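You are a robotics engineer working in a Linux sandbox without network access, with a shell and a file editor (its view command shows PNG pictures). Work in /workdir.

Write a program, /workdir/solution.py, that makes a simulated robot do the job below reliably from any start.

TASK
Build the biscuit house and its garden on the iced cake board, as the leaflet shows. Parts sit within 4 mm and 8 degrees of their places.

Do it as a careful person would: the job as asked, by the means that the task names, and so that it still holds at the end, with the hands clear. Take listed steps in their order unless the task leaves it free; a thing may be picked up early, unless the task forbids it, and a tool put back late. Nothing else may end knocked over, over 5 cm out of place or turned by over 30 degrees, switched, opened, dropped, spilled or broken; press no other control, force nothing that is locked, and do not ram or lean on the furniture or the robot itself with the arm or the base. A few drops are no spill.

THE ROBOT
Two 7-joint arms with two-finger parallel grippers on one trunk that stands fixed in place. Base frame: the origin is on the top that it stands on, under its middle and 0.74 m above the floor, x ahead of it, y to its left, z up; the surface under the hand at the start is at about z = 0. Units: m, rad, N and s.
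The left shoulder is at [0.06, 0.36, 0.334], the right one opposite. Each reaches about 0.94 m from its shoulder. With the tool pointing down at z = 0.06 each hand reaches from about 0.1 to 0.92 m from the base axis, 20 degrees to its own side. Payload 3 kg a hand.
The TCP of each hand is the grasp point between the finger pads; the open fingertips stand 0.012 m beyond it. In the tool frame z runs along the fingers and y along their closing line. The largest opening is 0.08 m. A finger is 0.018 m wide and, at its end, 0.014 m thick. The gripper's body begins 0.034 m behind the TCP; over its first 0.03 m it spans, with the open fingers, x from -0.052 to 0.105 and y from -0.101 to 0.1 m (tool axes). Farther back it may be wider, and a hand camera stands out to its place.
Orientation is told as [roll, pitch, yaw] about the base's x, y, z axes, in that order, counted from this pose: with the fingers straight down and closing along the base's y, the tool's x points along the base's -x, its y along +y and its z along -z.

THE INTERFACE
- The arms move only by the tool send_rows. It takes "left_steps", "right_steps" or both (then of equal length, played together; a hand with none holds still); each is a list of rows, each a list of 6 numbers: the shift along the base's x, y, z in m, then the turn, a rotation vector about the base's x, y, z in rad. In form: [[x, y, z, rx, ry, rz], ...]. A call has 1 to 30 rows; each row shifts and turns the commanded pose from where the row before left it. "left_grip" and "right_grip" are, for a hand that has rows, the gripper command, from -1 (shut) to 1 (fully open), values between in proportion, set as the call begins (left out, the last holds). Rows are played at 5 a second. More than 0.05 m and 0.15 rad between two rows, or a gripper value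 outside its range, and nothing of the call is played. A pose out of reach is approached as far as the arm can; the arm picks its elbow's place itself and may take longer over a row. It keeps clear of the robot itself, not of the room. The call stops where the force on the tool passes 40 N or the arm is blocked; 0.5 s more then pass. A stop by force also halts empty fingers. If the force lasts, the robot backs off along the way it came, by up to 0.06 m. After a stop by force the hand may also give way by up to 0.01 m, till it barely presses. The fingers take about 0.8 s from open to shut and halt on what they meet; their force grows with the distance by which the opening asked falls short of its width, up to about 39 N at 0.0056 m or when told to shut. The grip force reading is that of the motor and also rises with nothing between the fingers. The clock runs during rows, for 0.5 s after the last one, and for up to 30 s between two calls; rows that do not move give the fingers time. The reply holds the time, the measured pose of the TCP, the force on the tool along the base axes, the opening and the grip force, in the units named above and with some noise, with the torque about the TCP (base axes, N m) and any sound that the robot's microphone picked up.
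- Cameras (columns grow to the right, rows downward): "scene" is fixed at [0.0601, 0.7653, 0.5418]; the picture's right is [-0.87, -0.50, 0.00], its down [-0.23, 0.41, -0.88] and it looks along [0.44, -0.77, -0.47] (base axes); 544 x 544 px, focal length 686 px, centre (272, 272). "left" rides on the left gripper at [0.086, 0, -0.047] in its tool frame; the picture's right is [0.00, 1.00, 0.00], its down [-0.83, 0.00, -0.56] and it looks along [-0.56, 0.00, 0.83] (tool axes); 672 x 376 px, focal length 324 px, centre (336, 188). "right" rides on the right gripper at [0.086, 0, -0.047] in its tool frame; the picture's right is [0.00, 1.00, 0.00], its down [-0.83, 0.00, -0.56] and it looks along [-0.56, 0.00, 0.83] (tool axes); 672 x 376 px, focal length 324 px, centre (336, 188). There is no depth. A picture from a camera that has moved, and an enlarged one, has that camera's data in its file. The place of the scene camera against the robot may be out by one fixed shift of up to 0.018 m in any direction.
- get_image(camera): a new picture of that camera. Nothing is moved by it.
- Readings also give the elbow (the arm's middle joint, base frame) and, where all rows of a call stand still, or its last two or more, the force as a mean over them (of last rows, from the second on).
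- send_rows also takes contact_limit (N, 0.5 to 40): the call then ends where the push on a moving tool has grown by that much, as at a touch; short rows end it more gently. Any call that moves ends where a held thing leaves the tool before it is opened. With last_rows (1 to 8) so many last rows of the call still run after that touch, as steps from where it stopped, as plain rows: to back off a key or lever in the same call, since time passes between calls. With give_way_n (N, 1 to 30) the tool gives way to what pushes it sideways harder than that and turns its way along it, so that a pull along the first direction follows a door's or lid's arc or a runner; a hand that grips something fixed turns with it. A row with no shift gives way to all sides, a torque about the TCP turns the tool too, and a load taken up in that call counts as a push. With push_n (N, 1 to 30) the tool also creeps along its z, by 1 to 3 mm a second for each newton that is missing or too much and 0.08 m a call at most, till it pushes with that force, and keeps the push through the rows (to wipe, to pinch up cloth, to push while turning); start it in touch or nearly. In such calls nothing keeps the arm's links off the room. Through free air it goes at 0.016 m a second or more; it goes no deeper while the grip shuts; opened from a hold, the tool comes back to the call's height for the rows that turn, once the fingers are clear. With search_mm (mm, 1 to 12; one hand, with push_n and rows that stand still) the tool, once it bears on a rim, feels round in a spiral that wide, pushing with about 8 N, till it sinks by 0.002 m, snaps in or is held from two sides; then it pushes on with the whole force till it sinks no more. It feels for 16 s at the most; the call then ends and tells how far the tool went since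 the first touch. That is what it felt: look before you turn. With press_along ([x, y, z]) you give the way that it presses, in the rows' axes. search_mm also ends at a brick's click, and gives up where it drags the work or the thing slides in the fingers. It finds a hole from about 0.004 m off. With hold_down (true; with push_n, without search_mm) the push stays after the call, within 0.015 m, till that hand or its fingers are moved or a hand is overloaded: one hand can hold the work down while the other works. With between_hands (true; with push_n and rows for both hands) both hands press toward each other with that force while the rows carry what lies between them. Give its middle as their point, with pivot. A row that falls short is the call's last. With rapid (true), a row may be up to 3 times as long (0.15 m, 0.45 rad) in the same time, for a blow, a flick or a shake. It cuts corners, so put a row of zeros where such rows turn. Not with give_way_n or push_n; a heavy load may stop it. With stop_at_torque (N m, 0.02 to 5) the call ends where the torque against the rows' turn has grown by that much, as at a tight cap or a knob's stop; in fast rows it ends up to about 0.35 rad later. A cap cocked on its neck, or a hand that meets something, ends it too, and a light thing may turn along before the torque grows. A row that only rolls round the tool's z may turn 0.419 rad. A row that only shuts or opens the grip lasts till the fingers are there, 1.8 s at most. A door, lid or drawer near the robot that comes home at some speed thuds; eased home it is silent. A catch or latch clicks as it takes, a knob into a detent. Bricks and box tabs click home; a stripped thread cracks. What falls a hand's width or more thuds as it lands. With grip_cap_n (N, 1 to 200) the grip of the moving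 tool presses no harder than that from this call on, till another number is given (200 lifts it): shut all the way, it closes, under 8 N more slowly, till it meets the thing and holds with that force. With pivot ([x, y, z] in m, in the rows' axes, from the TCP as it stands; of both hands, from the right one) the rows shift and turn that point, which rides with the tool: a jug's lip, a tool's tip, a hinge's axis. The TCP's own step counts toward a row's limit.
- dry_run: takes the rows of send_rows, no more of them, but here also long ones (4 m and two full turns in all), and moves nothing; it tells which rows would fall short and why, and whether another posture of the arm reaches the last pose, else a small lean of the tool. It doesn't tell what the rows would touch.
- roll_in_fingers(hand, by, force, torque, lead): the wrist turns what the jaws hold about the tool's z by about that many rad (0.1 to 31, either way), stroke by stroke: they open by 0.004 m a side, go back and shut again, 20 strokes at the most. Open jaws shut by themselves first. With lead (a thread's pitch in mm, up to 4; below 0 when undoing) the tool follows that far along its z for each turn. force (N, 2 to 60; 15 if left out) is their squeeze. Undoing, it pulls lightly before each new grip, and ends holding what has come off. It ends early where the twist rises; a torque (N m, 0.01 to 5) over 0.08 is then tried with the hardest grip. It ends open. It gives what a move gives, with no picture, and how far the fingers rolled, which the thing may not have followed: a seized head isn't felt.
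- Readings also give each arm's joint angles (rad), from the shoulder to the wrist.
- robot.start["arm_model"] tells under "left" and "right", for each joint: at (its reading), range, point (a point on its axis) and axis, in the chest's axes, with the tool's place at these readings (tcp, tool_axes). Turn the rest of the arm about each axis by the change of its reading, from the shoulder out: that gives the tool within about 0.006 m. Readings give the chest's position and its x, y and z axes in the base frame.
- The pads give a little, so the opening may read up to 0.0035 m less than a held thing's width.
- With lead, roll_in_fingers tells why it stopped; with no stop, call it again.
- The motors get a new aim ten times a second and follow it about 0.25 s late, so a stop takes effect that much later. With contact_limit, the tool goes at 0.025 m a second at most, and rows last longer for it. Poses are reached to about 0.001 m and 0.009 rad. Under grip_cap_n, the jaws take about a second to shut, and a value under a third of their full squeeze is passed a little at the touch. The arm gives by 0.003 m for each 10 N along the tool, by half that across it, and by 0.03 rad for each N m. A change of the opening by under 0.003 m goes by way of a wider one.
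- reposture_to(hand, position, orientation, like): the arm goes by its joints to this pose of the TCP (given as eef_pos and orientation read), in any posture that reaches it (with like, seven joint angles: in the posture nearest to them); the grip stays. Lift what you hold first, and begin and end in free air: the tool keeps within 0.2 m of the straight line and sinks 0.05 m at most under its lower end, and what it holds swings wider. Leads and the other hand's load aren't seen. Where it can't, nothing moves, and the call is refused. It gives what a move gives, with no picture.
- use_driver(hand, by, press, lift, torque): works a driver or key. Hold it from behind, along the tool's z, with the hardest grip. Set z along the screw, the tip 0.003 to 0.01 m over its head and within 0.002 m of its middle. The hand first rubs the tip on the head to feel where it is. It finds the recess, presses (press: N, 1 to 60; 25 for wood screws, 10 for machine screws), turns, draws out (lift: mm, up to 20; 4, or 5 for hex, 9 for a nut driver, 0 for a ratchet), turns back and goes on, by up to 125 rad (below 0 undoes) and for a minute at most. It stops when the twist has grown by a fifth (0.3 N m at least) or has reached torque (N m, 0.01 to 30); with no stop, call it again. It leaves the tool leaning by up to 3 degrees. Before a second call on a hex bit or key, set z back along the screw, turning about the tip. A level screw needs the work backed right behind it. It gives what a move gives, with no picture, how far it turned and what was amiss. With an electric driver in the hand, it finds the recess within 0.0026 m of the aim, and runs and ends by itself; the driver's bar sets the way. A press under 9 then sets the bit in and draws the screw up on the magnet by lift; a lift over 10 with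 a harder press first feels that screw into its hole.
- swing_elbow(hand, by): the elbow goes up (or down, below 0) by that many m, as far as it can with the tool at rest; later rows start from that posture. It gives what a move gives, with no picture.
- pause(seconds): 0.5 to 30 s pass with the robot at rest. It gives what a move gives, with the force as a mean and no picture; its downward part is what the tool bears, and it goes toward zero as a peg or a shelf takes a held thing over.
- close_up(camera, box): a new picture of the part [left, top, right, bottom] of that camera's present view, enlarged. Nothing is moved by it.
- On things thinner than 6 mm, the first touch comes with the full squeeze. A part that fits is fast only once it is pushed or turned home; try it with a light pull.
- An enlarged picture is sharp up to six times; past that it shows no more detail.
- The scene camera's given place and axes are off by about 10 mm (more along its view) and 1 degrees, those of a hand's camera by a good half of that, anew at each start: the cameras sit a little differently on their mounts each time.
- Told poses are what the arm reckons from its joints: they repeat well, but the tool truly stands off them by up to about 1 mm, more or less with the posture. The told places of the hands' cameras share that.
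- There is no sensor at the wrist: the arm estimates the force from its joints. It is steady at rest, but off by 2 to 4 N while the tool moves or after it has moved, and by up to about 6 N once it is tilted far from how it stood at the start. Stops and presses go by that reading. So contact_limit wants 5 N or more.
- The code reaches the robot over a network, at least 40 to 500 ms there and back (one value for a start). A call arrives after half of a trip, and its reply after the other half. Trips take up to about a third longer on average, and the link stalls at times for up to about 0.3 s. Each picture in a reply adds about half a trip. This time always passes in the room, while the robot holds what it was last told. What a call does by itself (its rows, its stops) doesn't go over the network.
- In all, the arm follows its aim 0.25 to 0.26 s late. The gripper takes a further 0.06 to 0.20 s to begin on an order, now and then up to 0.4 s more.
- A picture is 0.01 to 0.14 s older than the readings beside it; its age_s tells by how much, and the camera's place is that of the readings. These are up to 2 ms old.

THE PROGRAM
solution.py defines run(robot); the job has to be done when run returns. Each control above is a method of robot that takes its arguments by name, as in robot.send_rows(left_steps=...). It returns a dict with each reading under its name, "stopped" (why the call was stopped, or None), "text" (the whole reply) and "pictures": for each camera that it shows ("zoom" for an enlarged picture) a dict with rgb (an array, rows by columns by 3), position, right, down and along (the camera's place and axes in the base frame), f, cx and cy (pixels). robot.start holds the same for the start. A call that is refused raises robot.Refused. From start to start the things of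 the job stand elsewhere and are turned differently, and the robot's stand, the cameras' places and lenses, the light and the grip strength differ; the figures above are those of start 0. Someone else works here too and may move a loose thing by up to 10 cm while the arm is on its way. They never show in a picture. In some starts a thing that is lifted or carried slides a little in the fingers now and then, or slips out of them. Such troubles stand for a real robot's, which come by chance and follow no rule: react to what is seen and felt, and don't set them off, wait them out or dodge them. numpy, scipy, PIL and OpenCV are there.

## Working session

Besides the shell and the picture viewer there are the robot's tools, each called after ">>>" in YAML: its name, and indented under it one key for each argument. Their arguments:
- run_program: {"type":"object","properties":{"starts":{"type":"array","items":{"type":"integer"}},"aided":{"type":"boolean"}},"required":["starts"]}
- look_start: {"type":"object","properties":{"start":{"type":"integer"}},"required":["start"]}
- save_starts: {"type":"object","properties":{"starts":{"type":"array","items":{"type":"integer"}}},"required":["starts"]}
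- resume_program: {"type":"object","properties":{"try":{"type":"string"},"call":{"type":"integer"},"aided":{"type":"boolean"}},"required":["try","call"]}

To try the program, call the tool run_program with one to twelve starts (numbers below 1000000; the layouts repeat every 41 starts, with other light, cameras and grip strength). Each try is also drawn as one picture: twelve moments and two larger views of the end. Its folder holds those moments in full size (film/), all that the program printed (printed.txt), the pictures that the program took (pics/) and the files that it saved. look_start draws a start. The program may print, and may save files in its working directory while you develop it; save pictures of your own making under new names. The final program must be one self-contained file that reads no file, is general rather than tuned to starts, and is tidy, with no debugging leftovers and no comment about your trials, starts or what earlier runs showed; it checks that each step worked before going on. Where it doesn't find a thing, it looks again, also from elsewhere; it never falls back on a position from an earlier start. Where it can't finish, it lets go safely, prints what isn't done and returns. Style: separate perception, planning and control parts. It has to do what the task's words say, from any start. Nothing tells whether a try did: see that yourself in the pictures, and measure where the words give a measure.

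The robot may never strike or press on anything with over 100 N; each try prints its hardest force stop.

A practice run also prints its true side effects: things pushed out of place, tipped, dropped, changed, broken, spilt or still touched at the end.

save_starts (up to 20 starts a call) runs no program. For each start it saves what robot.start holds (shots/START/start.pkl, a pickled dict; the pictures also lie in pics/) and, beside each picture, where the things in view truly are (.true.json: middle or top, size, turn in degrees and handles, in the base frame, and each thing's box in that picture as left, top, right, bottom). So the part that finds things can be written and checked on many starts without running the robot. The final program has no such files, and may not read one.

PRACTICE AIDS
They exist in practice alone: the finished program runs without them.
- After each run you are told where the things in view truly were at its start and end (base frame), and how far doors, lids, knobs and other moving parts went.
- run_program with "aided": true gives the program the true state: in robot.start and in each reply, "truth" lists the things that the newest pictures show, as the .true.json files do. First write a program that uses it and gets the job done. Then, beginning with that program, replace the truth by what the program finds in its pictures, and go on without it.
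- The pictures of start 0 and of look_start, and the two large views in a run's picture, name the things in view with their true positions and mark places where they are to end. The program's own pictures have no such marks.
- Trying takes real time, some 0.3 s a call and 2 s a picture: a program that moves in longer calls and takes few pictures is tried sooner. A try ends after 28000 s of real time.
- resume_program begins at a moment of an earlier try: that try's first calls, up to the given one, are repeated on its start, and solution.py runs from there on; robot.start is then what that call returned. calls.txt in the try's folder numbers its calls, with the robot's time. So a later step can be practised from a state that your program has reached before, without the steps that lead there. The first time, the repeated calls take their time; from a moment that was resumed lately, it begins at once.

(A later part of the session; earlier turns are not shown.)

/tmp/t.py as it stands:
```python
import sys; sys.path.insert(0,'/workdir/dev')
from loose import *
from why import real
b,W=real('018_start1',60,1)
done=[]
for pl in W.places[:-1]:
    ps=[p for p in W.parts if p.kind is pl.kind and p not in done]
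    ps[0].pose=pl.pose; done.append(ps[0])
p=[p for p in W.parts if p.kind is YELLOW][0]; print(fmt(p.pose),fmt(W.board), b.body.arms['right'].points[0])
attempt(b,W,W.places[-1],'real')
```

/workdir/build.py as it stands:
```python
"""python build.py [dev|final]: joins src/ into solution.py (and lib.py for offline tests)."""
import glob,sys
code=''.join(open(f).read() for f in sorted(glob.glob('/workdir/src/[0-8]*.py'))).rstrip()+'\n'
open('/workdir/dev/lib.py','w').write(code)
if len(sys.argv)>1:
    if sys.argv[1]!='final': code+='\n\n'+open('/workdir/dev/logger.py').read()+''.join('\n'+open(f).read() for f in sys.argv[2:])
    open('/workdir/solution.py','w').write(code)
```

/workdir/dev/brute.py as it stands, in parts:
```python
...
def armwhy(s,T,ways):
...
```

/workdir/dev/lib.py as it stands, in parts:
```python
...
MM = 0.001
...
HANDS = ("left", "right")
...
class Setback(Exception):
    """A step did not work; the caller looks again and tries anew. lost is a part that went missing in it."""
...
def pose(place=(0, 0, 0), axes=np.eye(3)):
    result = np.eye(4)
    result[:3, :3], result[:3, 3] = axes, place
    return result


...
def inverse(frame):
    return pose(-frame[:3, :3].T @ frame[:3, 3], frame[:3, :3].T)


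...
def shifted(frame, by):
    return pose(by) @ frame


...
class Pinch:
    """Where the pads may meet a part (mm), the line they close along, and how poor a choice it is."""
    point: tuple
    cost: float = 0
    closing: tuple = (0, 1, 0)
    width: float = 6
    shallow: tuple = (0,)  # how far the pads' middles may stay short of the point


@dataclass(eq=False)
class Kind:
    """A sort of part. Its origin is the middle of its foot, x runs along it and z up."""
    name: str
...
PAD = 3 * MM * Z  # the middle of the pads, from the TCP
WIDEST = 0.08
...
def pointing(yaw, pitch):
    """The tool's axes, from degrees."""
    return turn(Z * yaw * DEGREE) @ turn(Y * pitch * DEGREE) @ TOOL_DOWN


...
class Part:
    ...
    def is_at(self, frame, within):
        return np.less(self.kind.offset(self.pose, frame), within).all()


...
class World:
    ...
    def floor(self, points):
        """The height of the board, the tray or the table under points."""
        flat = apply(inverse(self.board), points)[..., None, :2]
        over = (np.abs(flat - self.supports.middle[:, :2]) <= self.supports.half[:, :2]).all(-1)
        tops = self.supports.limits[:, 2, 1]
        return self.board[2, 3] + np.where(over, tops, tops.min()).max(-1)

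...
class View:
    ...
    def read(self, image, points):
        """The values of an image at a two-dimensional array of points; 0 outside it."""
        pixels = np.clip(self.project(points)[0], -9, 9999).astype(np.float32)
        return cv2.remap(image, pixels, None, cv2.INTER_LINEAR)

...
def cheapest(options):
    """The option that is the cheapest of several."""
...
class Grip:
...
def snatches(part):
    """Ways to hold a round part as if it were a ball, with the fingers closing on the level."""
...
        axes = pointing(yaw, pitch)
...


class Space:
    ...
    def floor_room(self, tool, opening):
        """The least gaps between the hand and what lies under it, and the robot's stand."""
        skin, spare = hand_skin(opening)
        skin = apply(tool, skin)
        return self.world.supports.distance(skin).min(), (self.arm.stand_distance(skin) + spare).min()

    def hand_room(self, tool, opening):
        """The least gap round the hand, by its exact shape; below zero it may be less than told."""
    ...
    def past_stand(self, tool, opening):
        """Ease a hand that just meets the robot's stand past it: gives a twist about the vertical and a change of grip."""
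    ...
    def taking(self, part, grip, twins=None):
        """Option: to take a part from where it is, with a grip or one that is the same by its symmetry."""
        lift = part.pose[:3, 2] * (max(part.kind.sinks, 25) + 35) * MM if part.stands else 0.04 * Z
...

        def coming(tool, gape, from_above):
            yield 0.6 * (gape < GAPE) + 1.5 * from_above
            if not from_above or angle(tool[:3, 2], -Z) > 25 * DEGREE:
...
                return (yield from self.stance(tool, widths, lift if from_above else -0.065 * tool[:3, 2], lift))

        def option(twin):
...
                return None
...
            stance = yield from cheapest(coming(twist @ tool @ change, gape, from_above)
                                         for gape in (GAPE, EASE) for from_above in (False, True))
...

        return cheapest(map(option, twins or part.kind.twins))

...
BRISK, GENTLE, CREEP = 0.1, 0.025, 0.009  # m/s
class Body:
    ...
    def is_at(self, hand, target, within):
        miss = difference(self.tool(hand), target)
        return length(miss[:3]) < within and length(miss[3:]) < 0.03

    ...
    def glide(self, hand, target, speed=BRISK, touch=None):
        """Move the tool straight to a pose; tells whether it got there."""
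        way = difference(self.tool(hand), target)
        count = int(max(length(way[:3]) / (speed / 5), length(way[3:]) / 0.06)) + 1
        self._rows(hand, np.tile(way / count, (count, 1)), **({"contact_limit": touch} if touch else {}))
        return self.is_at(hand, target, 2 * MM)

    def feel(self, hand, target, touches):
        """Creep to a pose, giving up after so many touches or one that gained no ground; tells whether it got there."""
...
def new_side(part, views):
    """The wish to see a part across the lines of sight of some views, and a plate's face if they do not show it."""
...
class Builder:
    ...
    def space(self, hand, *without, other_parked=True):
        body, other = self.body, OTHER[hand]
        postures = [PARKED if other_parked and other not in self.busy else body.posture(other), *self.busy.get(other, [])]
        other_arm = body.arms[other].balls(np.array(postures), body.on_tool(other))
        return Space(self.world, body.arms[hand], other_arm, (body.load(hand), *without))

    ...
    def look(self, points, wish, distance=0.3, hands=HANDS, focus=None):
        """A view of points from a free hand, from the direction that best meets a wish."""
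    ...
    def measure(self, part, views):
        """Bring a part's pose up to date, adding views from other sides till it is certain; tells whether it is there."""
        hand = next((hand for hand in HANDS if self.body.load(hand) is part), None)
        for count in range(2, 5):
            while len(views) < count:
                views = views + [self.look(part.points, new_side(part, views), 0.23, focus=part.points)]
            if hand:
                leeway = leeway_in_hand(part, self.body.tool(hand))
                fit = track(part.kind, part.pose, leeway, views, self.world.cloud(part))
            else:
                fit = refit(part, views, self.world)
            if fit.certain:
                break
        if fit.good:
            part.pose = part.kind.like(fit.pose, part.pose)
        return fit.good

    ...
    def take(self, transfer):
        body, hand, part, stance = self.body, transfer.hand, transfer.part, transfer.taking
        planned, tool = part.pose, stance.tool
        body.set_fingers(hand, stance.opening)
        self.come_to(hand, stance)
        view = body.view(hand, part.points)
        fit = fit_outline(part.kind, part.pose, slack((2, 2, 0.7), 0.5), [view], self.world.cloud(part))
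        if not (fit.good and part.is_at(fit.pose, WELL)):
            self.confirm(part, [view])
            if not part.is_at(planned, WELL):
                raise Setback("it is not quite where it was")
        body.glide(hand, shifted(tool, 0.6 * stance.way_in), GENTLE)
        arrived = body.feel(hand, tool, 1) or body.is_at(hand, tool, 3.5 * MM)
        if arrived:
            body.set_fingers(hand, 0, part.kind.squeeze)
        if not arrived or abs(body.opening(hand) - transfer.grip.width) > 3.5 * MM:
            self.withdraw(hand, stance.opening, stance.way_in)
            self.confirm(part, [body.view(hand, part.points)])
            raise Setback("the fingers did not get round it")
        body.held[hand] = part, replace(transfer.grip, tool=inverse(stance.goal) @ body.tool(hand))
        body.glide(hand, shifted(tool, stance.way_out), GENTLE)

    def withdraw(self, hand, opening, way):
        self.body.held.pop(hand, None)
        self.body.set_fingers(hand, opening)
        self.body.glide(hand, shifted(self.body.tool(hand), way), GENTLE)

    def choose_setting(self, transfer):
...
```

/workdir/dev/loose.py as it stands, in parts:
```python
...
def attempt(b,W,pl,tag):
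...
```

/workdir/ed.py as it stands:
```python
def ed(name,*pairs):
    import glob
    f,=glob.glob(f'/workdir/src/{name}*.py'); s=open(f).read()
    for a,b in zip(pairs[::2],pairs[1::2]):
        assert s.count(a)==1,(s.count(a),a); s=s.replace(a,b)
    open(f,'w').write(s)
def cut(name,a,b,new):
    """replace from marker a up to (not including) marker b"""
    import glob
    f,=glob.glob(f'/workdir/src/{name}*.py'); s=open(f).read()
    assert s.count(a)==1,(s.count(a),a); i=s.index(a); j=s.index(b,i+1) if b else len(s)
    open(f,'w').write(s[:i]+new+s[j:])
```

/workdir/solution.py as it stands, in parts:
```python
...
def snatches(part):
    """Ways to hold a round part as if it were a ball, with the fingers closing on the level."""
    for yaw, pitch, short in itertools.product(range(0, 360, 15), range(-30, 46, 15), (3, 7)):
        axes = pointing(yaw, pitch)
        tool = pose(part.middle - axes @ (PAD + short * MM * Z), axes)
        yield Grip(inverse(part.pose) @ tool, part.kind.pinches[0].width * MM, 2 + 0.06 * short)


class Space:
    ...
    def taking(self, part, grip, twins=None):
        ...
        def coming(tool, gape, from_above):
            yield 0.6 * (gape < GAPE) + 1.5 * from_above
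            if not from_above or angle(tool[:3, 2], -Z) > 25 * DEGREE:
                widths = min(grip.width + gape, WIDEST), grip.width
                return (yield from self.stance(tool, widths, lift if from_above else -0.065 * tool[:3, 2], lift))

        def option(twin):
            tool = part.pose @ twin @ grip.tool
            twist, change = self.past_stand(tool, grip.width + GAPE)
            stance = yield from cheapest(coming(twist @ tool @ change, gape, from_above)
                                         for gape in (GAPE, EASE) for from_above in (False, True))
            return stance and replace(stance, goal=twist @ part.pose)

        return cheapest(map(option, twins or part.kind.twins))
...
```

```bash
cd /workdir && cat > /tmp/e.py <<'E'
from ed import *
ed('40','''    width: float
    cost: float = 0


@dataclass
class Stance''','''    width: float
    cost: float = 0
    sweep: float = 0  # how far one finger pushes the part along before the other meets it


@dataclass
class Stance''',
'''    for yaw, pitch, short in itertools.product(range(0, 360, 15), range(-30, 46, 15), (3, 7)):
        axes = pointing(yaw, pitch)
        tool = pose(part.middle - axes @ (PAD + short * MM * Z), axes)
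        yield Grip(inverse(part.pose) @ tool, part.kind.pinches[0].width * MM, 2 + 0.06 * short)
''','''    for yaw, pitch, short, sweep in itertools.product(range(0, 360, 15), range(-30, 46, 15), (3, 7), (0, -25, 25)):
        axes = pointing(yaw, pitch)
        tool = inverse(part.pose) @ pose(part.middle - axes @ (PAD + short * MM * Z), axes)
        yield Grip(tool, part.kind.pinches[0].width * MM, 1 + 0.06 * short + 0.03 * abs(sweep), sweep * MM)
''',
'''                widths = min(grip.width + gape, WIDEST), grip.width
''','''                widths = min(span + gape, WIDEST), grip.width
''',
'''if part.stands else 0.04 * Z

''','''if part.stands else 0.04 * Z
        span = grip.width + 2 * abs(grip.sweep)

''',
'''            tool = part.pose @ twin @ grip.tool
            twist, change = self.past_stand(tool, grip.width + GAPE)
            stance = yield from cheapest(coming(twist @ tool @ change, gape, from_above)
                                         for gape in (GAPE, EASE) for from_above in (False, True))
            return stance and replace(stance, goal=twist @ part.pose)
''','''            swept = Part(part.kind, part.pose @ pose(grip.sweep * (twin @ grip.tool)[:3, 1]))
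            if grip.sweep and self.world.floor(swept.points).max() > self.world.floor(part.middle):
                return None
            tool = swept.pose @ twin @ grip.tool
            twist, change = self.past_stand(tool, span + GAPE)
            stance = yield from cheapest(coming(twist @ tool @ change, gape, from_above)
                                         for gape in (GAPE, EASE) for from_above in (False, True))
            return stance and replace(stance, goal=twist @ swept.pose)
''')
E
python - < /tmp/e.py && python build.py && python /tmp/t.py; python dev/loose.py 0.135 1 11
```

```text
[ 179.3 -377.9   -0. ] [-0.  -0.  -0.4] [354.3  -5.8  22.5] [ 0.  0. -0.] [ 0.060044   -0.36017597  0.3341    ]
real 19s l [  0. -30. 171.] [ 5. -1. 18.] room [2. 1.] ASIDE yel; l [  0.  15. -60.] [ 1. -3. 19.] room [ 5. 64.]
1 yellow  r=122 13s l [  0. -30. 170.] [ 5. -5. 17.] room [1. 1.] ASIDE! yel; l [-0. 15. 60.] [ 2.  1. 19.] room [ 5. 81.]
11 orange  r=132 29s l [   0.  -23. -175.] [-2.  7.  3.] room [3. 3.] ASIDE ora; l [ -7. -13. -52.] [-0. 10.  8.] room [ 2. 12.] ASIDE! ora; l [  -0.  -15. -120.] [-1.  2. 19.] room [  5. 194.]
```

```bash
cd /workdir && cat > /tmp/t2.py <<'E'
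exec(open('/tmp/t.py').read().replace("attempt(b,W,W.places[-1],'real')",""))
from brute import armwhy
S={h:b.space(h,p) for h in HANDS}; s=S['left']
for g in snatches(p):
    sw=p.pose@pose(g.sweep*g.tool[:3,1]); T=sw@g.tool; span=g.width+2*abs(g.sweep)
    a,c=s.past_stand(T,span+GAPE); T=a@T@c; r=s.hand_room(T,span+EASE)
    if r>-.001: print(e(T),g.sweep,g.cost,np.round(np.array(s.floor_room(T,span+EASE))*1e3,1),W.floor(Part(p.kind,sw).points).max().round(3),*[armwhy(S[h],T,(.04*Z,.04*Z)) for h in HANDS])
E
python /tmp/t2.py
```

```text
[ 179.3 -377.9   -0. ] [-0.  -0.  -0.4] [354.3  -5.8  22.5] [ 0.  0. -0.] [ 0.060044   -0.36017597  0.3341    ]
[ 0. 45. 23.] -0.025 2.17 [0.2 0.9] -0.0 (41, 'stage 0 ball 39 other(0)', [1.2, 1.2, 0.2, 1.1, 0.8, 1.0, 1.1]) (-998, 'ikway', array([ 0.1,  0.3, -0.1,  2.9, -0.4,  0.7,  0. ]))
[  0. -35. 142.] 0.0 1.42 [-0.4 -0.1] -0.0 (-999, 'ik') (-999, 'ik')
[  0. -34. 157.] 0.0 1.18 [-0.8 -0.9] -0.0 (-999, 'ik') (-999, 'ik')
[  0. -34. 157.] 0.0 1.42 [1.9 2.1] -0.0 (-999, 'ik') (-999, 'ik')
[  0. -35. 155.] 0.025 2.17 [-0.4 -0.1] -0.0 (-999, 'ik') (-999, 'ik')
[  0. -34. 161.] 0.025 1.93 [0.1 0.4] -0.0 (-999, 'ik') (-999, 'ik')
[  0. -30. 168.] 0.0 1.42 [0.4 0.3] -0.0 (17, 'stage 1 ball 17 other(2)', [1.1, 1.6, 0.9, 0.5, -0.4, 1.5, -2.0]) (-999, 'ik')
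[  0. -30. 171.] -0.025 2.17 [1.5 1.3] -0.0 (33, 'stage 1 ball 17 other(2)', [0.9, 1.3, 0.8, 1.0, -0.3, 1.2, -1.9]) (-999, 'ik')
[  0. -34. 163.] 0.025 2.17 [3.1 3.2] -0.0 (-999, 'ik') (-999, 'ik')
[  0. -30. 176.] 0.0 1.42 [0.4 0.3] -0.0 (25, 'stage 1 ball 17 other(2)', [0.9, 1.4, 0.9, 0.9, -0.4, 1.2, -1.8]) (-999, 'ik')
[  0. -30. 180.] -0.025 2.17 [-0.  -0.1] -0.0 (40, 'stage 0 ball 17 other(5)', [0.8, 1.3, 0.9, 1.2, -0.4, 1.1, -1.7]) (-999, 'ik')
[  0. -30. 177.] 0.025 2.17 [1.3 1.2] -0.0 (-999, 'ik') (-999, 'ik')
[   0.  -28. -172.] 0.025 1.93 [0.7 0.9] -0.0 (14, 'stage 1 ball 17 other(2)', [1.0, 1.4, 0.7, 0.9, -0.3, 1.1, -1.7]) (-22, 'stage 1 ball 14 room(21)', [0.4, 0.7, -0.6, 2.6, -2.6, -0.4, -0.8])
[   0.  -30. -170.] 0.025 2.17 [2.6 2.8] -0.0 (20, 'stage 1 ball 17 other(2)', [0.9, 1.4, 0.8, 0.9, -0.3, 1.1, -1.7]) (-999, 'ik')
[   0.  -22. -157.] 0.025 1.93 [0.  1.7] -0.0 (12, 'stage 1 ball 17 stand(2)', [0.8, 1.4, 0.9, 1.1, -0.6, 0.9, -1.3]) (14, 'stage 1 ball 10 room(21)', [-0.0, 0.5, 0.2, 2.7, 2.5, -0.3, 0.4])
[   0.  -22. -157.] 0.025 2.17 [3.3 3.8] -0.0 (10, 'stage 1 ball 17 other(2)', [0.9, 1.3, 0.7, 1.1, -0.4, 0.9, -1.4]) (29, 'stage 0 ball 16 own3(3)', [0.7, 0.7, -0.9, 2.8, -2.2, -0.4, -1.5])
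[ -0.  52. -18.] -0.025 2.17 [1.7 1.4] -0.0 (-999, 'ik') (35, 'stage 1 ball 13 room(21)', [0.5, 0.5, -0.6, 2.9, 0.4, 0.9, -0.3])
```

```bash
cd /workdir && cat > /tmp/e.py <<'E'
from ed import *
ed('60','''        for count in range(2, 5):
            while len(views) < count:
                views = views + [self.look(part.points, new_side(part, views), 0.23, focus=part.points)]
            if hand:
''','''        for count in range(2, 5):
            try:
                while len(views) < count:
                    views = views + [self.look(part.points, new_side(part, views), 0.23, focus=part.points)]
            except Setback:
                if not views or hand and hand not in self.body.held:
                    raise
            if hand:
''','''            if fit.certain:
                break
        if fit.good:''','''            if fit.certain or len(views) < count:
                break
        if fit.good:''',
'''        body.glide(hand, shifted(tool, stance.way_out), GENTLE)

    def withdraw''','''        body.glide(hand, shifted(tool, stance.way_out), GENTLE)
        if not body.is_at(hand, shifted(tool, stance.way_out), 10 * MM):
            body.feel(hand, tool, 3)
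            self.withdraw(hand, stance.opening, stance.way_in)
            raise Setback("it could not be lifted")

    def withdraw''')
E
python - < /tmp/e.py && python build.py && python build.py dev
```

```text
(no output)
```

>>> run_program:
  starts: [1,0,5,11,37,32,14,3]
  aided: true

```text
start 1: the program ran to its end; ended at 1529 s after 745 calls; force stops 0; side effects: none; picture: runs/019_start1/film.png
truly, at the start (base frame, m): biscuit wall middle [0.24, 0.285, 0.039], turned -90.0 degrees; biscuit roof middle [0.332, 0.285, 0.045], turned -90.0 degrees; biscuit gable middle [0.424, 0.285, 0.06], turned -90.0 degrees; biscuit fence middle [0.36, -0.24, 0.027], turned -90.0 degrees; short tree half middle [0.415, -0.24, 0.034], turned -90.0 degrees; tall tree half middle [0.47, -0.24, 0.048], turned -90.0 degrees; biscuit wall middle [0.286, 0.285, 0.039], turned -90.0 degrees; biscuit roof middle [0.378, 0.285, 0.045], turned -90.0 degrees; biscuit gable middle [0.47, 0.285, 0.06], turned -90.0 degrees; biscuit fence middle [0.36, -0.345, 0.027], turned -90.0 degrees; short tree half middle [0.415, -0.345, 0.034], turned -90.0 degrees; tall tree half middle [0.47, -0.345, 0.048], turned -90.0 degrees; biscuit door middle [0.305, -0.24, 0.032], turned -90.0 degrees; biscuit chimney middle [0.278, -0.443, 0.021], turned -91.0 degrees; yellow gumdrop middle [0.181, -0.377, 0.01], turned 38.0 degrees; purple gumdrop middle [0.168, -0.126, 0.01], turned 170.0 degrees
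truly, at the end (base frame, m): biscuit wall middle [0.39, 0.018, 0.052], turned -179.0 degrees; biscuit roof middle [0.39, 0.027, 0.102], turned 1.0 degrees; biscuit gable middle [0.435, 0.058, 0.073], turned 91.0 degrees; biscuit fence middle [0.257, 0.112, 0.04], turned -90.0 degrees; short tree half middle [0.351, -0.118, 0.047], turned -90.0 degrees; tall tree half middle [0.423, -0.067, 0.061], turned 1.0 degrees; biscuit wall middle [0.39, 0.098, 0.052], turned -179.0 degrees; biscuit roof middle [0.39, 0.088, 0.102], turned 1.0 degrees; biscuit gable middle [0.346, 0.057, 0.073], turned -90.0 degrees; biscuit fence middle [0.257, 0.002, 0.04], turned 90.0 degrees; short tree half middle [0.423, -0.067, 0.047], turned -90.0 degrees; tall tree half middle [0.351, -0.117, 0.061], turned 180.0 degrees; biscuit door middle [0.325, 0.057, 0.045], turned 90.0 degrees; biscuit chimney middle [0.391, 0.058, 0.138], turned 91.0 degrees; yellow gumdrop middle [0.32, -0.044, 0.033], turned -34.0 degrees; purple gumdrop middle [0.271, -0.081, 0.033], turned 23.0 degrees
At the orange gumdrop: the fingers did not get round it.
At the orange gumdrop: it slipped out of the fingers.
The house and its garden are built.
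calls 702 views 182 clock 1528.5 cpu 158

start 0: the program ran to its end; ended at 1116 s after 558 calls; force stops 0; side effects: none; picture: runs/019_start0/film.png
truly, at the start (base frame, m): biscuit wall middle [0.24, 0.285, 0.039], turned -90.0 degrees; biscuit roof middle [0.332, 0.285, 0.045], turned -90.0 degrees; biscuit gable middle [0.424, 0.285, 0.06], turned -90.0 degrees; biscuit fence middle [0.36, -0.24, 0.027], turned -90.0 degrees; short tree half middle [0.415, -0.24, 0.034], turned -90.0 degrees; tall tree half middle [0.47, -0.24, 0.048], turned -90.0 degrees; biscuit wall middle [0.286, 0.285, 0.039], turned -90.0 degrees; biscuit roof middle [0.378, 0.285, 0.045], turned -90.0 degrees; biscuit gable middle [0.47, 0.285, 0.06], turned -90.0 degrees; biscuit fence middle [0.36, -0.345, 0.027], turned -90.0 degrees; short tree half middle [0.415, -0.345, 0.034], turned -90.0 degrees; tall tree half middle [0.47, -0.345, 0.048], turned -90.0 degrees; biscuit door middle [0.305, -0.24, 0.032], turned -90.0 degrees; purple gumdrop middle [0.507, -0.389, 0.01], turned 66.0 degrees; orange gumdrop middle [0.496, -0.431, 0.01], turned -63.0 degrees; biscuit house leaflet middle [0.622, 0.198, 0.133], turned -93.0 degrees
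truly, at the end (base frame, m): biscuit wall middle [0.39, 0.015, 0.052], turned -180.0 degrees; biscuit roof middle [0.39, 0.025, 0.101], turned 0.0 degrees; biscuit gable middle [0.347, 0.055, 0.073], turned 90.0 degrees; biscuit fence middle [0.257, 0.111, 0.04], turned -89.0 degrees; short tree half middle [0.35, -0.12, 0.047], turned -90.0 degrees; tall tree half middle [0.422, -0.071, 0.061], turned -1.0 degrees; biscuit wall middle [0.39, 0.095, 0.052], turned 180.0 degrees; biscuit roof middle [0.39, 0.085, 0.101], turned 0.0 degrees; biscuit gable middle [0.433, 0.055, 0.073], turned -90.0 degrees; biscuit fence middle [0.258, 0.0, 0.04], turned 90.0 degrees; short tree half middle [0.423, -0.071, 0.047], turned -90.0 degrees; tall tree half middle [0.35, -0.12, 0.061], turned -180.0 degrees; biscuit door middle [0.326, 0.055, 0.045], turned 91.0 degrees; biscuit chimney middle [0.39, 0.055, 0.137], turned -90.0 degrees; yellow gumdrop middle [0.321, -0.045, 0.033], turned -62.0 degrees; purple gumdrop middle [0.27, -0.083, 0.033], turned 76.0 degrees
The house and its garden are built.
calls 524 views 133 clock 1115.5 cpu 89

start 5: the program ran to its end; ended at 1265 s after 564 calls; force stops 0; side effects: none; picture: runs/019_start5/film.png
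truly, at the start (base frame, m): biscuit wall middle [0.19, 0.185, 0.039], turned -90.0 degrees; biscuit roof middle [0.282, 0.185, 0.045], turned -90.0 degrees; biscuit gable middle [0.374, 0.185, 0.06], turned -90.0 degrees; biscuit fence middle [0.31, -0.34, 0.027], turned -90.0 degrees; short tree half middle [0.365, -0.34, 0.034], turned -90.0 degrees; tall tree half middle [0.42, -0.34, 0.048], turned -90.0 degrees; biscuit wall middle [0.236, 0.185, 0.039], turned -90.0 degrees; biscuit roof middle [0.328, 0.185, 0.045], turned -90.0 degrees; biscuit gable middle [0.42, 0.185, 0.06], turned -90.0 degrees; biscuit fence middle [0.31, -0.445, 0.027], turned -90.0 degrees; short tree half middle [0.365, -0.445, 0.034], turned -90.0 degrees; tall tree half middle [0.42, -0.445, 0.048], turned -90.0 degrees; biscuit door middle [0.255, -0.34, 0.032], turned -90.0 degrees; biscuit chimney middle [0.094, -0.238, 0.021], turned -80.0 degrees; yellow gumdrop middle [0.477, -0.35, 0.01], turned -173.0 degrees; purple gumdrop middle [0.487, -0.282, 0.01], turned -49.0 degrees
truly, at the end (base frame, m): biscuit wall middle [0.34, -0.085, 0.052], turned -180.0 degrees; biscuit roof middle [0.34, -0.075, 0.101], turned 180.0 degrees; biscuit gable middle [0.297, -0.045, 0.073], turned -90.0 degrees; biscuit fence middle [0.208, 0.009, 0.04], turned 90.0 degrees; short tree half middle [0.374, -0.17, 0.047], turned -91.0 degrees; tall tree half middle [0.372, -0.17, 0.061], turned 179.0 degrees; biscuit roof middle [0.34, -0.015, 0.101], turned 0.0 degrees; biscuit gable middle [0.384, -0.045, 0.073], turned -90.0 degrees; biscuit fence middle [0.207, -0.101, 0.04], turned 90.0 degrees; short tree half middle [0.299, -0.22, 0.047], turned -90.0 degrees; tall tree half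 middle [0.3, -0.219, 0.061], turned 180.0 degrees; biscuit door middle [0.276, -0.046, 0.045], turned 89.0 degrees; biscuit chimney middle [0.34, -0.045, 0.137], turned 90.0 degrees; yellow gumdrop middle [0.271, -0.145, 0.033], turned -82.0 degrees; purple gumdrop middle [0.22, -0.183, 0.033], turned 22.0 degrees; orange gumdrop middle [0.22, -0.235, 0.033], turned -150.0 degrees
The house and its garden are built.
calls 526 views 133 clock 1265.1 cpu 104

start 11: the program ran to its end; ended at 1368 s after 695 calls; force stops 0; side effects: none; picture: runs/019_start11/film.png
truly, at the start (base frame, m): biscuit wall middle [0.24, 0.085, 0.039], turned -90.0 degrees; biscuit roof middle [0.332, 0.085, 0.045], turned -90.0 degrees; biscuit gable middle [0.424, 0.085, 0.06], turned -90.0 degrees; biscuit fence middle [0.36, -0.44, 0.027], turned -90.0 degrees; short tree half middle [0.415, -0.44, 0.034], turned -90.0 degrees; tall tree half middle [0.47, -0.44, 0.048], turned -90.0 degrees; biscuit wall middle [0.286, 0.085, 0.039], turned -90.0 degrees; biscuit roof middle [0.378, 0.085, 0.045], turned -90.0 degrees; biscuit gable middle [0.47, 0.085, 0.06], turned -90.0 degrees; biscuit fence middle [0.36, -0.545, 0.027], turned -90.0 degrees; short tree half middle [0.415, -0.545, 0.034], turned -90.0 degrees; tall tree half middle [0.47, -0.545, 0.048], turned -90.0 degrees; biscuit door middle [0.305, -0.44, 0.032], turned -90.0 degrees; biscuit chimney middle [0.502, -0.64, 0.021], turned 146.0 degrees; yellow gumdrop middle [0.553, -0.575, 0.01], turned 165.0 degrees; orange gumdrop middle [0.19, -0.336, 0.009], turned -146.0 degrees
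truly, at the end (base frame, m): biscuit wall middle [0.39, -0.105, 0.052], turned -180.0 degrees; biscuit roof middle [0.39, -0.115, 0.101], turned 180.0 degrees; biscuit gable middle [0.347, -0.145, 0.073], turned -90.0 degrees; biscuit fence middle [0.257, -0.091, 0.04], turned -90.0 degrees; short tree half middle [0.424, -0.269, 0.047], turned -91.0 degrees; tall tree half middle [0.424, -0.269, 0.061], turned 0.0 degrees; biscuit wall middle [0.39, -0.185, 0.052], turned 180.0 degrees; biscuit roof middle [0.39, -0.175, 0.101], turned 0.0 degrees; biscuit gable middle [0.434, -0.146, 0.073], turned -90.0 degrees; biscuit fence middle [0.257, -0.2, 0.04], turned 91.0 degrees; short tree half middle [0.35, -0.32, 0.047], turned -90.0 degrees; tall tree half middle [0.351, -0.319, 0.061], turned 180.0 degrees; biscuit door middle [0.326, -0.145, 0.045], turned 90.0 degrees; biscuit chimney middle [0.39, -0.145, 0.137], turned -90.0 degrees; yellow gumdrop middle [0.32, -0.245, 0.033], turned -132.0 degrees; purple gumdrop middle [0.27, -0.283, 0.033], turned -64.0 degrees
At the orange gumdrop: it has slid in the fingers.
The house and its garden are built.
calls 641 views 159 clock 1367.7 cpu 190

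start 37: the program ran to its end; ended at 666 s after 295 calls; force stops 0; side effects: none; picture: runs/019_start37/film.png
truly, at the start (base frame, m): biscuit wall middle [0.24, 0.285, 0.039], turned -90.0 degrees; biscuit roof middle [0.332, 0.285, 0.045], turned -90.0 degrees; biscuit gable middle [0.424, 0.285, 0.06], turned -90.0 degrees; biscuit fence middle [0.36, -0.24, 0.027], turned -90.0 degrees; short tree half middle [0.415, -0.24, 0.034], turned -90.0 degrees; tall tree half middle [0.47, -0.24, 0.048], turned -90.0 degrees; biscuit wall middle [0.286, 0.285, 0.039], turned -90.0 degrees; biscuit roof middle [0.378, 0.285, 0.045], turned -90.0 degrees; biscuit gable middle [0.47, 0.285, 0.06], turned -90.0 degrees; biscuit fence middle [0.36, -0.345, 0.027], turned -90.0 degrees; short tree half middle [0.415, -0.345, 0.034], turned -90.0 degrees; tall tree half middle [0.47, -0.345, 0.048], turned -90.0 degrees; biscuit door middle [0.305, -0.24, 0.032], turned -90.0 degrees; biscuit chimney middle [0.157, -0.23, 0.021], turned -81.0 degrees; yellow gumdrop middle [0.324, -0.196, 0.02], turned -98.0 degrees; purple gumdrop middle [0.181, -0.234, 0.01], turned -117.0 degrees
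truly, at the end (base frame, m): biscuit wall middle [0.39, 0.095, 0.052], turned 180.0 degrees; biscuit roof middle [0.379, 0.362, 0.019], turned -92.0 degrees; biscuit gable middle [0.434, 0.056, 0.073], turned 90.0 degrees; biscuit fence middle [0.36, -0.24, 0.027], turned -90.0 degrees; short tree half middle [0.415, -0.24, 0.034], turned -90.0 degrees; tall tree half middle [0.47, -0.24, 0.048], turned -90.0 degrees; biscuit wall middle [0.39, 0.016, 0.052], turned 180.0 degrees; biscuit roof middle [0.389, 0.086, 0.101], turned -180.0 degrees; biscuit gable middle [0.346, 0.055, 0.073], turned -90.0 degrees; biscuit fence middle [0.36, -0.345, 0.027], turned -90.0 degrees; short tree half middle [0.415, -0.345, 0.034], turned -90.0 degrees; tall tree half middle [0.47, -0.345, 0.048], turned -90.0 degrees; biscuit door middle [0.326, 0.056, 0.045], turned 90.0 degrees; biscuit chimney middle [0.157, -0.23, 0.021], turned -81.0 degrees; yellow gumdrop middle [0.324, -0.196, 0.02], turned -98.0 degrees; purple gumdrop middle [0.181, -0.234, 0.01], turned -117.0 degrees
At the roof: it slipped out of the fingers.
At the roof: no roof can be brought to its place.
At the roof: no roof can be brought to its place.
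At the roof: no roof can be brought to its place.
At the roof: no roof can be brought to its place.
At the roof: no roof can be brought to its place.
At the roof: no roof can be brought to its place.
At the roof: no roof can be brought to its place.
At the roof: no roof can be brought to its place.
At the roof: no roof can be brought to its place.
Stopped: too many tries have failed.
Not in its place: roof, chimney, short tree half, short tree half, tall tree half, tall tree half, fence, fence, orange gumdrop, purple gumdrop, yellow gumdrop.
calls 280 views 86 clock 666.2 cpu 170

start 32: the program ran to its end; ended at 1075 s after 569 calls; force stops 0; side effects: none; picture: runs/019_start32/film.png
truly, at the start (base frame, m): biscuit wall middle [0.24, 0.285, 0.039], turned -90.0 degrees; biscuit roof middle [0.332, 0.285, 0.045], turned -90.0 degrees; biscuit gable middle [0.424, 0.285, 0.06], turned -90.0 degrees; biscuit fence middle [0.36, -0.24, 0.027], turned -90.0 degrees; short tree half middle [0.415, -0.24, 0.034], turned -90.0 degrees; tall tree half middle [0.47, -0.24, 0.048], turned -90.0 degrees; biscuit wall middle [0.286, 0.285, 0.039], turned -90.0 degrees; biscuit roof middle [0.378, 0.285, 0.045], turned -90.0 degrees; biscuit gable middle [0.47, 0.285, 0.06], turned -90.0 degrees; biscuit fence middle [0.36, -0.345, 0.027], turned -90.0 degrees; short tree half middle [0.415, -0.345, 0.034], turned -90.0 degrees; tall tree half middle [0.47, -0.345, 0.048], turned -90.0 degrees; biscuit door middle [0.305, -0.24, 0.032], turned -90.0 degrees; biscuit chimney middle [0.192, -0.406, 0.021], turned 170.0 degrees; yellow gumdrop middle [0.386, -0.377, 0.02], turned -179.0 degrees; purple gumdrop middle [0.172, 0.066, 0.01],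 turned 67.0 degrees
truly, at the end (base frame, m): biscuit wall middle [0.39, 0.096, 0.052], turned -180.0 degrees; biscuit roof middle [0.389, 0.025, 0.101], turned 0.0 degrees; biscuit gable middle [0.434, 0.055, 0.073], turned 91.0 degrees; biscuit fence middle [0.257, 0.109, 0.04], turned -90.0 degrees; short tree half middle [0.35, -0.12, 0.047], turned -90.0 degrees; tall tree half middle [0.349, -0.121, 0.061], turned -180.0 degrees; biscuit wall middle [0.39, 0.016, 0.052], turned -179.0 degrees; biscuit roof middle [0.39, 0.085, 0.101], turned 0.0 degrees; biscuit gable middle [0.346, 0.055, 0.073], turned -90.0 degrees; biscuit fence middle [0.257, 0.0, 0.04], turned 90.0 degrees; short tree half middle [0.423, -0.07, 0.047], turned -91.0 degrees; tall tree half middle [0.423, -0.071, 0.061], turned 0.0 degrees; biscuit door middle [0.327, 0.056, 0.045], turned 92.0 degrees; biscuit chimney middle [0.391, 0.055, 0.138], turned -90.0 degrees; yellow gumdrop middle [0.32, -0.044, 0.033], turned -104.0 degrees; purple gumdrop middle [0.27, -0.083, 0.033], turned 60.0 degrees
At the door: it met something on the way down.
At the door: it met something on the way down.
The house and its garden are built.
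calls 532 views 133 clock 1074.5 cpu 86

start 14: the program ran to its end; ended at 1110 s after 572 calls; force stops 0; side effects: none; picture: runs/019_start14/film.png
truly, at the start (base frame, m): biscuit wall middle [0.24, 0.285, 0.039], turned -90.0 degrees; biscuit roof middle [0.332, 0.285, 0.045], turned -90.0 degrees; biscuit gable middle [0.424, 0.285, 0.06], turned -90.0 degrees; biscuit fence middle [0.36, -0.24, 0.027], turned -90.0 degrees; short tree half middle [0.415, -0.24, 0.034], turned -90.0 degrees; tall tree half middle [0.47, -0.24, 0.048], turned -90.0 degrees; biscuit wall middle [0.286, 0.285, 0.039], turned -90.0 degrees; biscuit roof middle [0.378, 0.285, 0.045], turned -90.0 degrees; biscuit gable middle [0.47, 0.285, 0.06], turned -90.0 degrees; biscuit fence middle [0.36, -0.345, 0.027], turned -90.0 degrees; short tree half middle [0.415, -0.345, 0.034], turned -90.0 degrees; tall tree half middle [0.47, -0.345, 0.048], turned -90.0 degrees; biscuit door middle [0.305, -0.24, 0.032], turned -90.0 degrees; biscuit chimney middle [0.197, -0.411, 0.021], turned -55.0 degrees; yellow gumdrop middle [0.187, -0.254, 0.01], turned 140.0 degrees; purple gumdrop middle [0.343, -0.461, 0.009], turned -31.0 degrees
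truly, at the end (base frame, m): biscuit wall middle [0.39, 0.015, 0.052], turned -179.0 degrees; biscuit roof middle [0.39, 0.025, 0.101], turned 0.0 degrees; biscuit gable middle [0.434, 0.055, 0.073], turned 90.0 degrees; biscuit fence middle [0.257, 0.11, 0.04], turned -89.0 degrees; short tree half middle [0.424, -0.07, 0.047], turned -90.0 degrees; tall tree half middle [0.35, -0.12, 0.061], turned 179.0 degrees; biscuit wall middle [0.39, 0.094, 0.052], turned 180.0 degrees; biscuit roof middle [0.39, 0.085, 0.101], turned -179.0 degrees; biscuit gable middle [0.347, 0.054, 0.073], turned -90.0 degrees; biscuit fence middle [0.257, 0.0, 0.04], turned 90.0 degrees; short tree half middle [0.351, -0.12, 0.047], turned -90.0 degrees; tall tree half middle [0.423, -0.071, 0.061], turned 179.0 degrees; biscuit door middle [0.326, 0.054, 0.045], turned 90.0 degrees; biscuit chimney middle [0.39, 0.055, 0.137], turned -89.0 degrees; yellow gumdrop middle [0.321, -0.046, 0.033], turned -36.0 degrees; purple gumdrop middle [0.27, -0.083, 0.033], turned -175.0 degrees
The house and its garden are built.
calls 536 views 139 clock 1110.3 cpu 104

start 3: the program ran to its end; ended at 1156 s after 542 calls; force stops 0; side effects: none; picture: runs/019_start3/film.png
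truly, at the start (base frame, m): biscuit wall middle [0.24, 0.285, 0.039], turned -90.0 degrees; biscuit roof middle [0.332, 0.285, 0.045], turned -90.0 degrees; biscuit gable middle [0.424, 0.285, 0.06], turned -90.0 degrees; biscuit fence middle [0.36, -0.24, 0.027], turned -90.0 degrees; short tree half middle [0.415, -0.24, 0.034], turned -90.0 degrees; tall tree half middle [0.47, -0.24, 0.048], turned -90.0 degrees; biscuit wall middle [0.286, 0.285, 0.039], turned -90.0 degrees; biscuit roof middle [0.378, 0.285, 0.045], turned -90.0 degrees; biscuit gable middle [0.47, 0.285, 0.06], turned -90.0 degrees; biscuit fence middle [0.36, -0.345, 0.027], turned -90.0 degrees; short tree half middle [0.415, -0.345, 0.034], turned -90.0 degrees; tall tree half middle [0.47, -0.345, 0.048], turned -90.0 degrees; biscuit door middle [0.305, -0.24, 0.032], turned -90.0 degrees; yellow gumdrop middle [0.517, -0.185, 0.01], turned -145.0 degrees; purple gumdrop middle [0.523, -0.334, 0.01], turned -27.0 degrees; orange gumdrop middle [0.537, -0.256, 0.01], turned -83.0 degrees
truly, at the end (base frame, m): biscuit wall middle [0.39, 0.095, 0.052], turned 180.0 degrees; biscuit roof middle [0.39, 0.024, 0.101], turned 0.0 degrees; biscuit gable middle [0.434, 0.055, 0.073], turned 90.0 degrees; biscuit fence middle [0.257, 0.11, 0.04], turned -90.0 degrees; short tree half middle [0.35, -0.12, 0.047], turned -90.0 degrees; tall tree half middle [0.424, -0.07, 0.061], turned 0.0 degrees; biscuit wall middle [0.39, 0.015, 0.052], turned -179.0 degrees; biscuit roof middle [0.39, 0.085, 0.102], turned 0.0 degrees; biscuit gable middle [0.346, 0.055, 0.073], turned -90.0 degrees; biscuit fence middle [0.257, -0.001, 0.04], turned 90.0 degrees; short tree half middle [0.423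, -0.07, 0.047], turned -90.0 degrees; tall tree half middle [0.351, -0.12, 0.061], turned 180.0 degrees; biscuit door middle [0.326, 0.054, 0.045], turned 91.0 degrees; biscuit chimney middle [0.39, 0.055, 0.138], turned -90.0 degrees; yellow gumdrop middle [0.319, -0.044, 0.033], turned 154.0 degrees; purple gumdrop middle [0.27, -0.083, 0.033], turned 64.0 degrees
The house and its garden are built.
calls 506 views 133 clock 1155.7 cpu 80
```

```bash
cd /workdir; cat dev/tr.py; python dev/tr.py 019_start1 wall board orange | cut -c1-150 | tail -40; grep -n -E '!!|>> advance' runs/019_start1/log.txt | tail -12 | cut -c1-120
```

```text
import sys; sys.path.insert(0,'/workdir/dev')
from viz import *
run=sys.argv[1]; seen=set()
for n in range(len(glob.glob(f'/workdir/runs/{run}/v*.pkl'))):
    d=rec(run,n)
    for t in d['truth'] or []:
        key=(t['name'],tuple(t['centre']),t.get('yaw'),t.get('tilt'))
        if any(a in t['name'] for a in sys.argv[2:]) and key not in seen: seen.add(key); print('v',n,'call',d['call'],*key)
v 0 call 2 biscuit wall (0.24, 0.285, 0.039) -90.0 0
v 0 call 2 biscuit wall (0.286, 0.285, 0.039) -90.0 0
v 28 call 72 biscuit wall (0.39, 0.014, 0.109) 180.0 0
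v 29 call 75 biscuit wall (0.39, 0.014, 0.108) 180.0 0
v 30 call 80 biscuit wall (0.39, 0.015, 0.052) -180.0 0
v 33 call 93 biscuit wall (0.39, 0.095, 0.108) -180.0 0
v 34 call 95 biscuit wall (0.39, 0.095, 0.108) 180.0 0
v 35 call 100 biscuit wall (0.39, 0.095, 0.052) 180.0 0
v 40 call 124 biscuit wall (0.39, 0.015, 0.052) -179.0 0
v 40 call 124 biscuit wall (0.39, 0.096, 0.052) -180.0 0
v 45 call 147 biscuit wall (0.39, 0.095, 0.052) -179.0 0
v 123 call 503 biscuit wall (0.39, 0.017, 0.052) -179.0 0
v 123 call 503 biscuit wall (0.39, 0.097, 0.052) -179.0 0
v 138 call 563 biscuit wall (0.39, 0.018, 0.052) -179.0 0
v 138 call 563 biscuit wall (0.39, 0.098, 0.052) -179.0 0
522:[394 813s cpu52] >> advance orange gumdrop 3
555:[421 882s cpu61] !! take the fingers did not get round it
556:[421 882s cpu61] !! advance the fingers did not get round it
557:[421 882s cpu61] >> advance orange gumdrop 3
595:[452 944s cpu66] >> advance orange gumdrop 2
630:[480 1036s cpu101] >> advance orange gumdrop 2
654:[500 1088s cpu106] !! take it slipped out of the fingers
655:[500 1088s cpu106] !! advance it slipped out of the fingers
656:[500 1088s cpu106] >> advance orange gumdrop 2
704:[537 1165s cpu115] >> advance orange gumdrop 2
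746:[571 1245s cpu123] >> advance yellow gumdrop 1
858:[664 1447s cpu150] >> advance chimney 1
```

```bash
cd /workdir && grep -n -E '!!' runs/019_start37/log.txt | head -3| cut -c1-150; python dev/tr.py 019_start37 roof | cut -c1-150 | tail
```

```text
322:[234 466s cpu43] !! come_to it slipped out of the fingers
323:[234 466s cpu43] !! advance it slipped out of the fingers
342:[246 489s cpu58] !! advance no roof can be brought to its place
v 0 call 2 biscuit roof (0.332, 0.285, 0.045) -90.0 0
v 0 call 2 biscuit roof (0.378, 0.285, 0.045) -90.0 0
v 59 call 212 biscuit roof (0.392, 0.085, 0.159) -180.0 50
v 60 call 215 biscuit roof (0.392, 0.086, 0.159) -180.0 50
v 61 call 220 biscuit roof (0.389, 0.086, 0.101) -180.0 50
v 64 call 236 biscuit roof (0.379, 0.362, 0.019) -92.0 90
```

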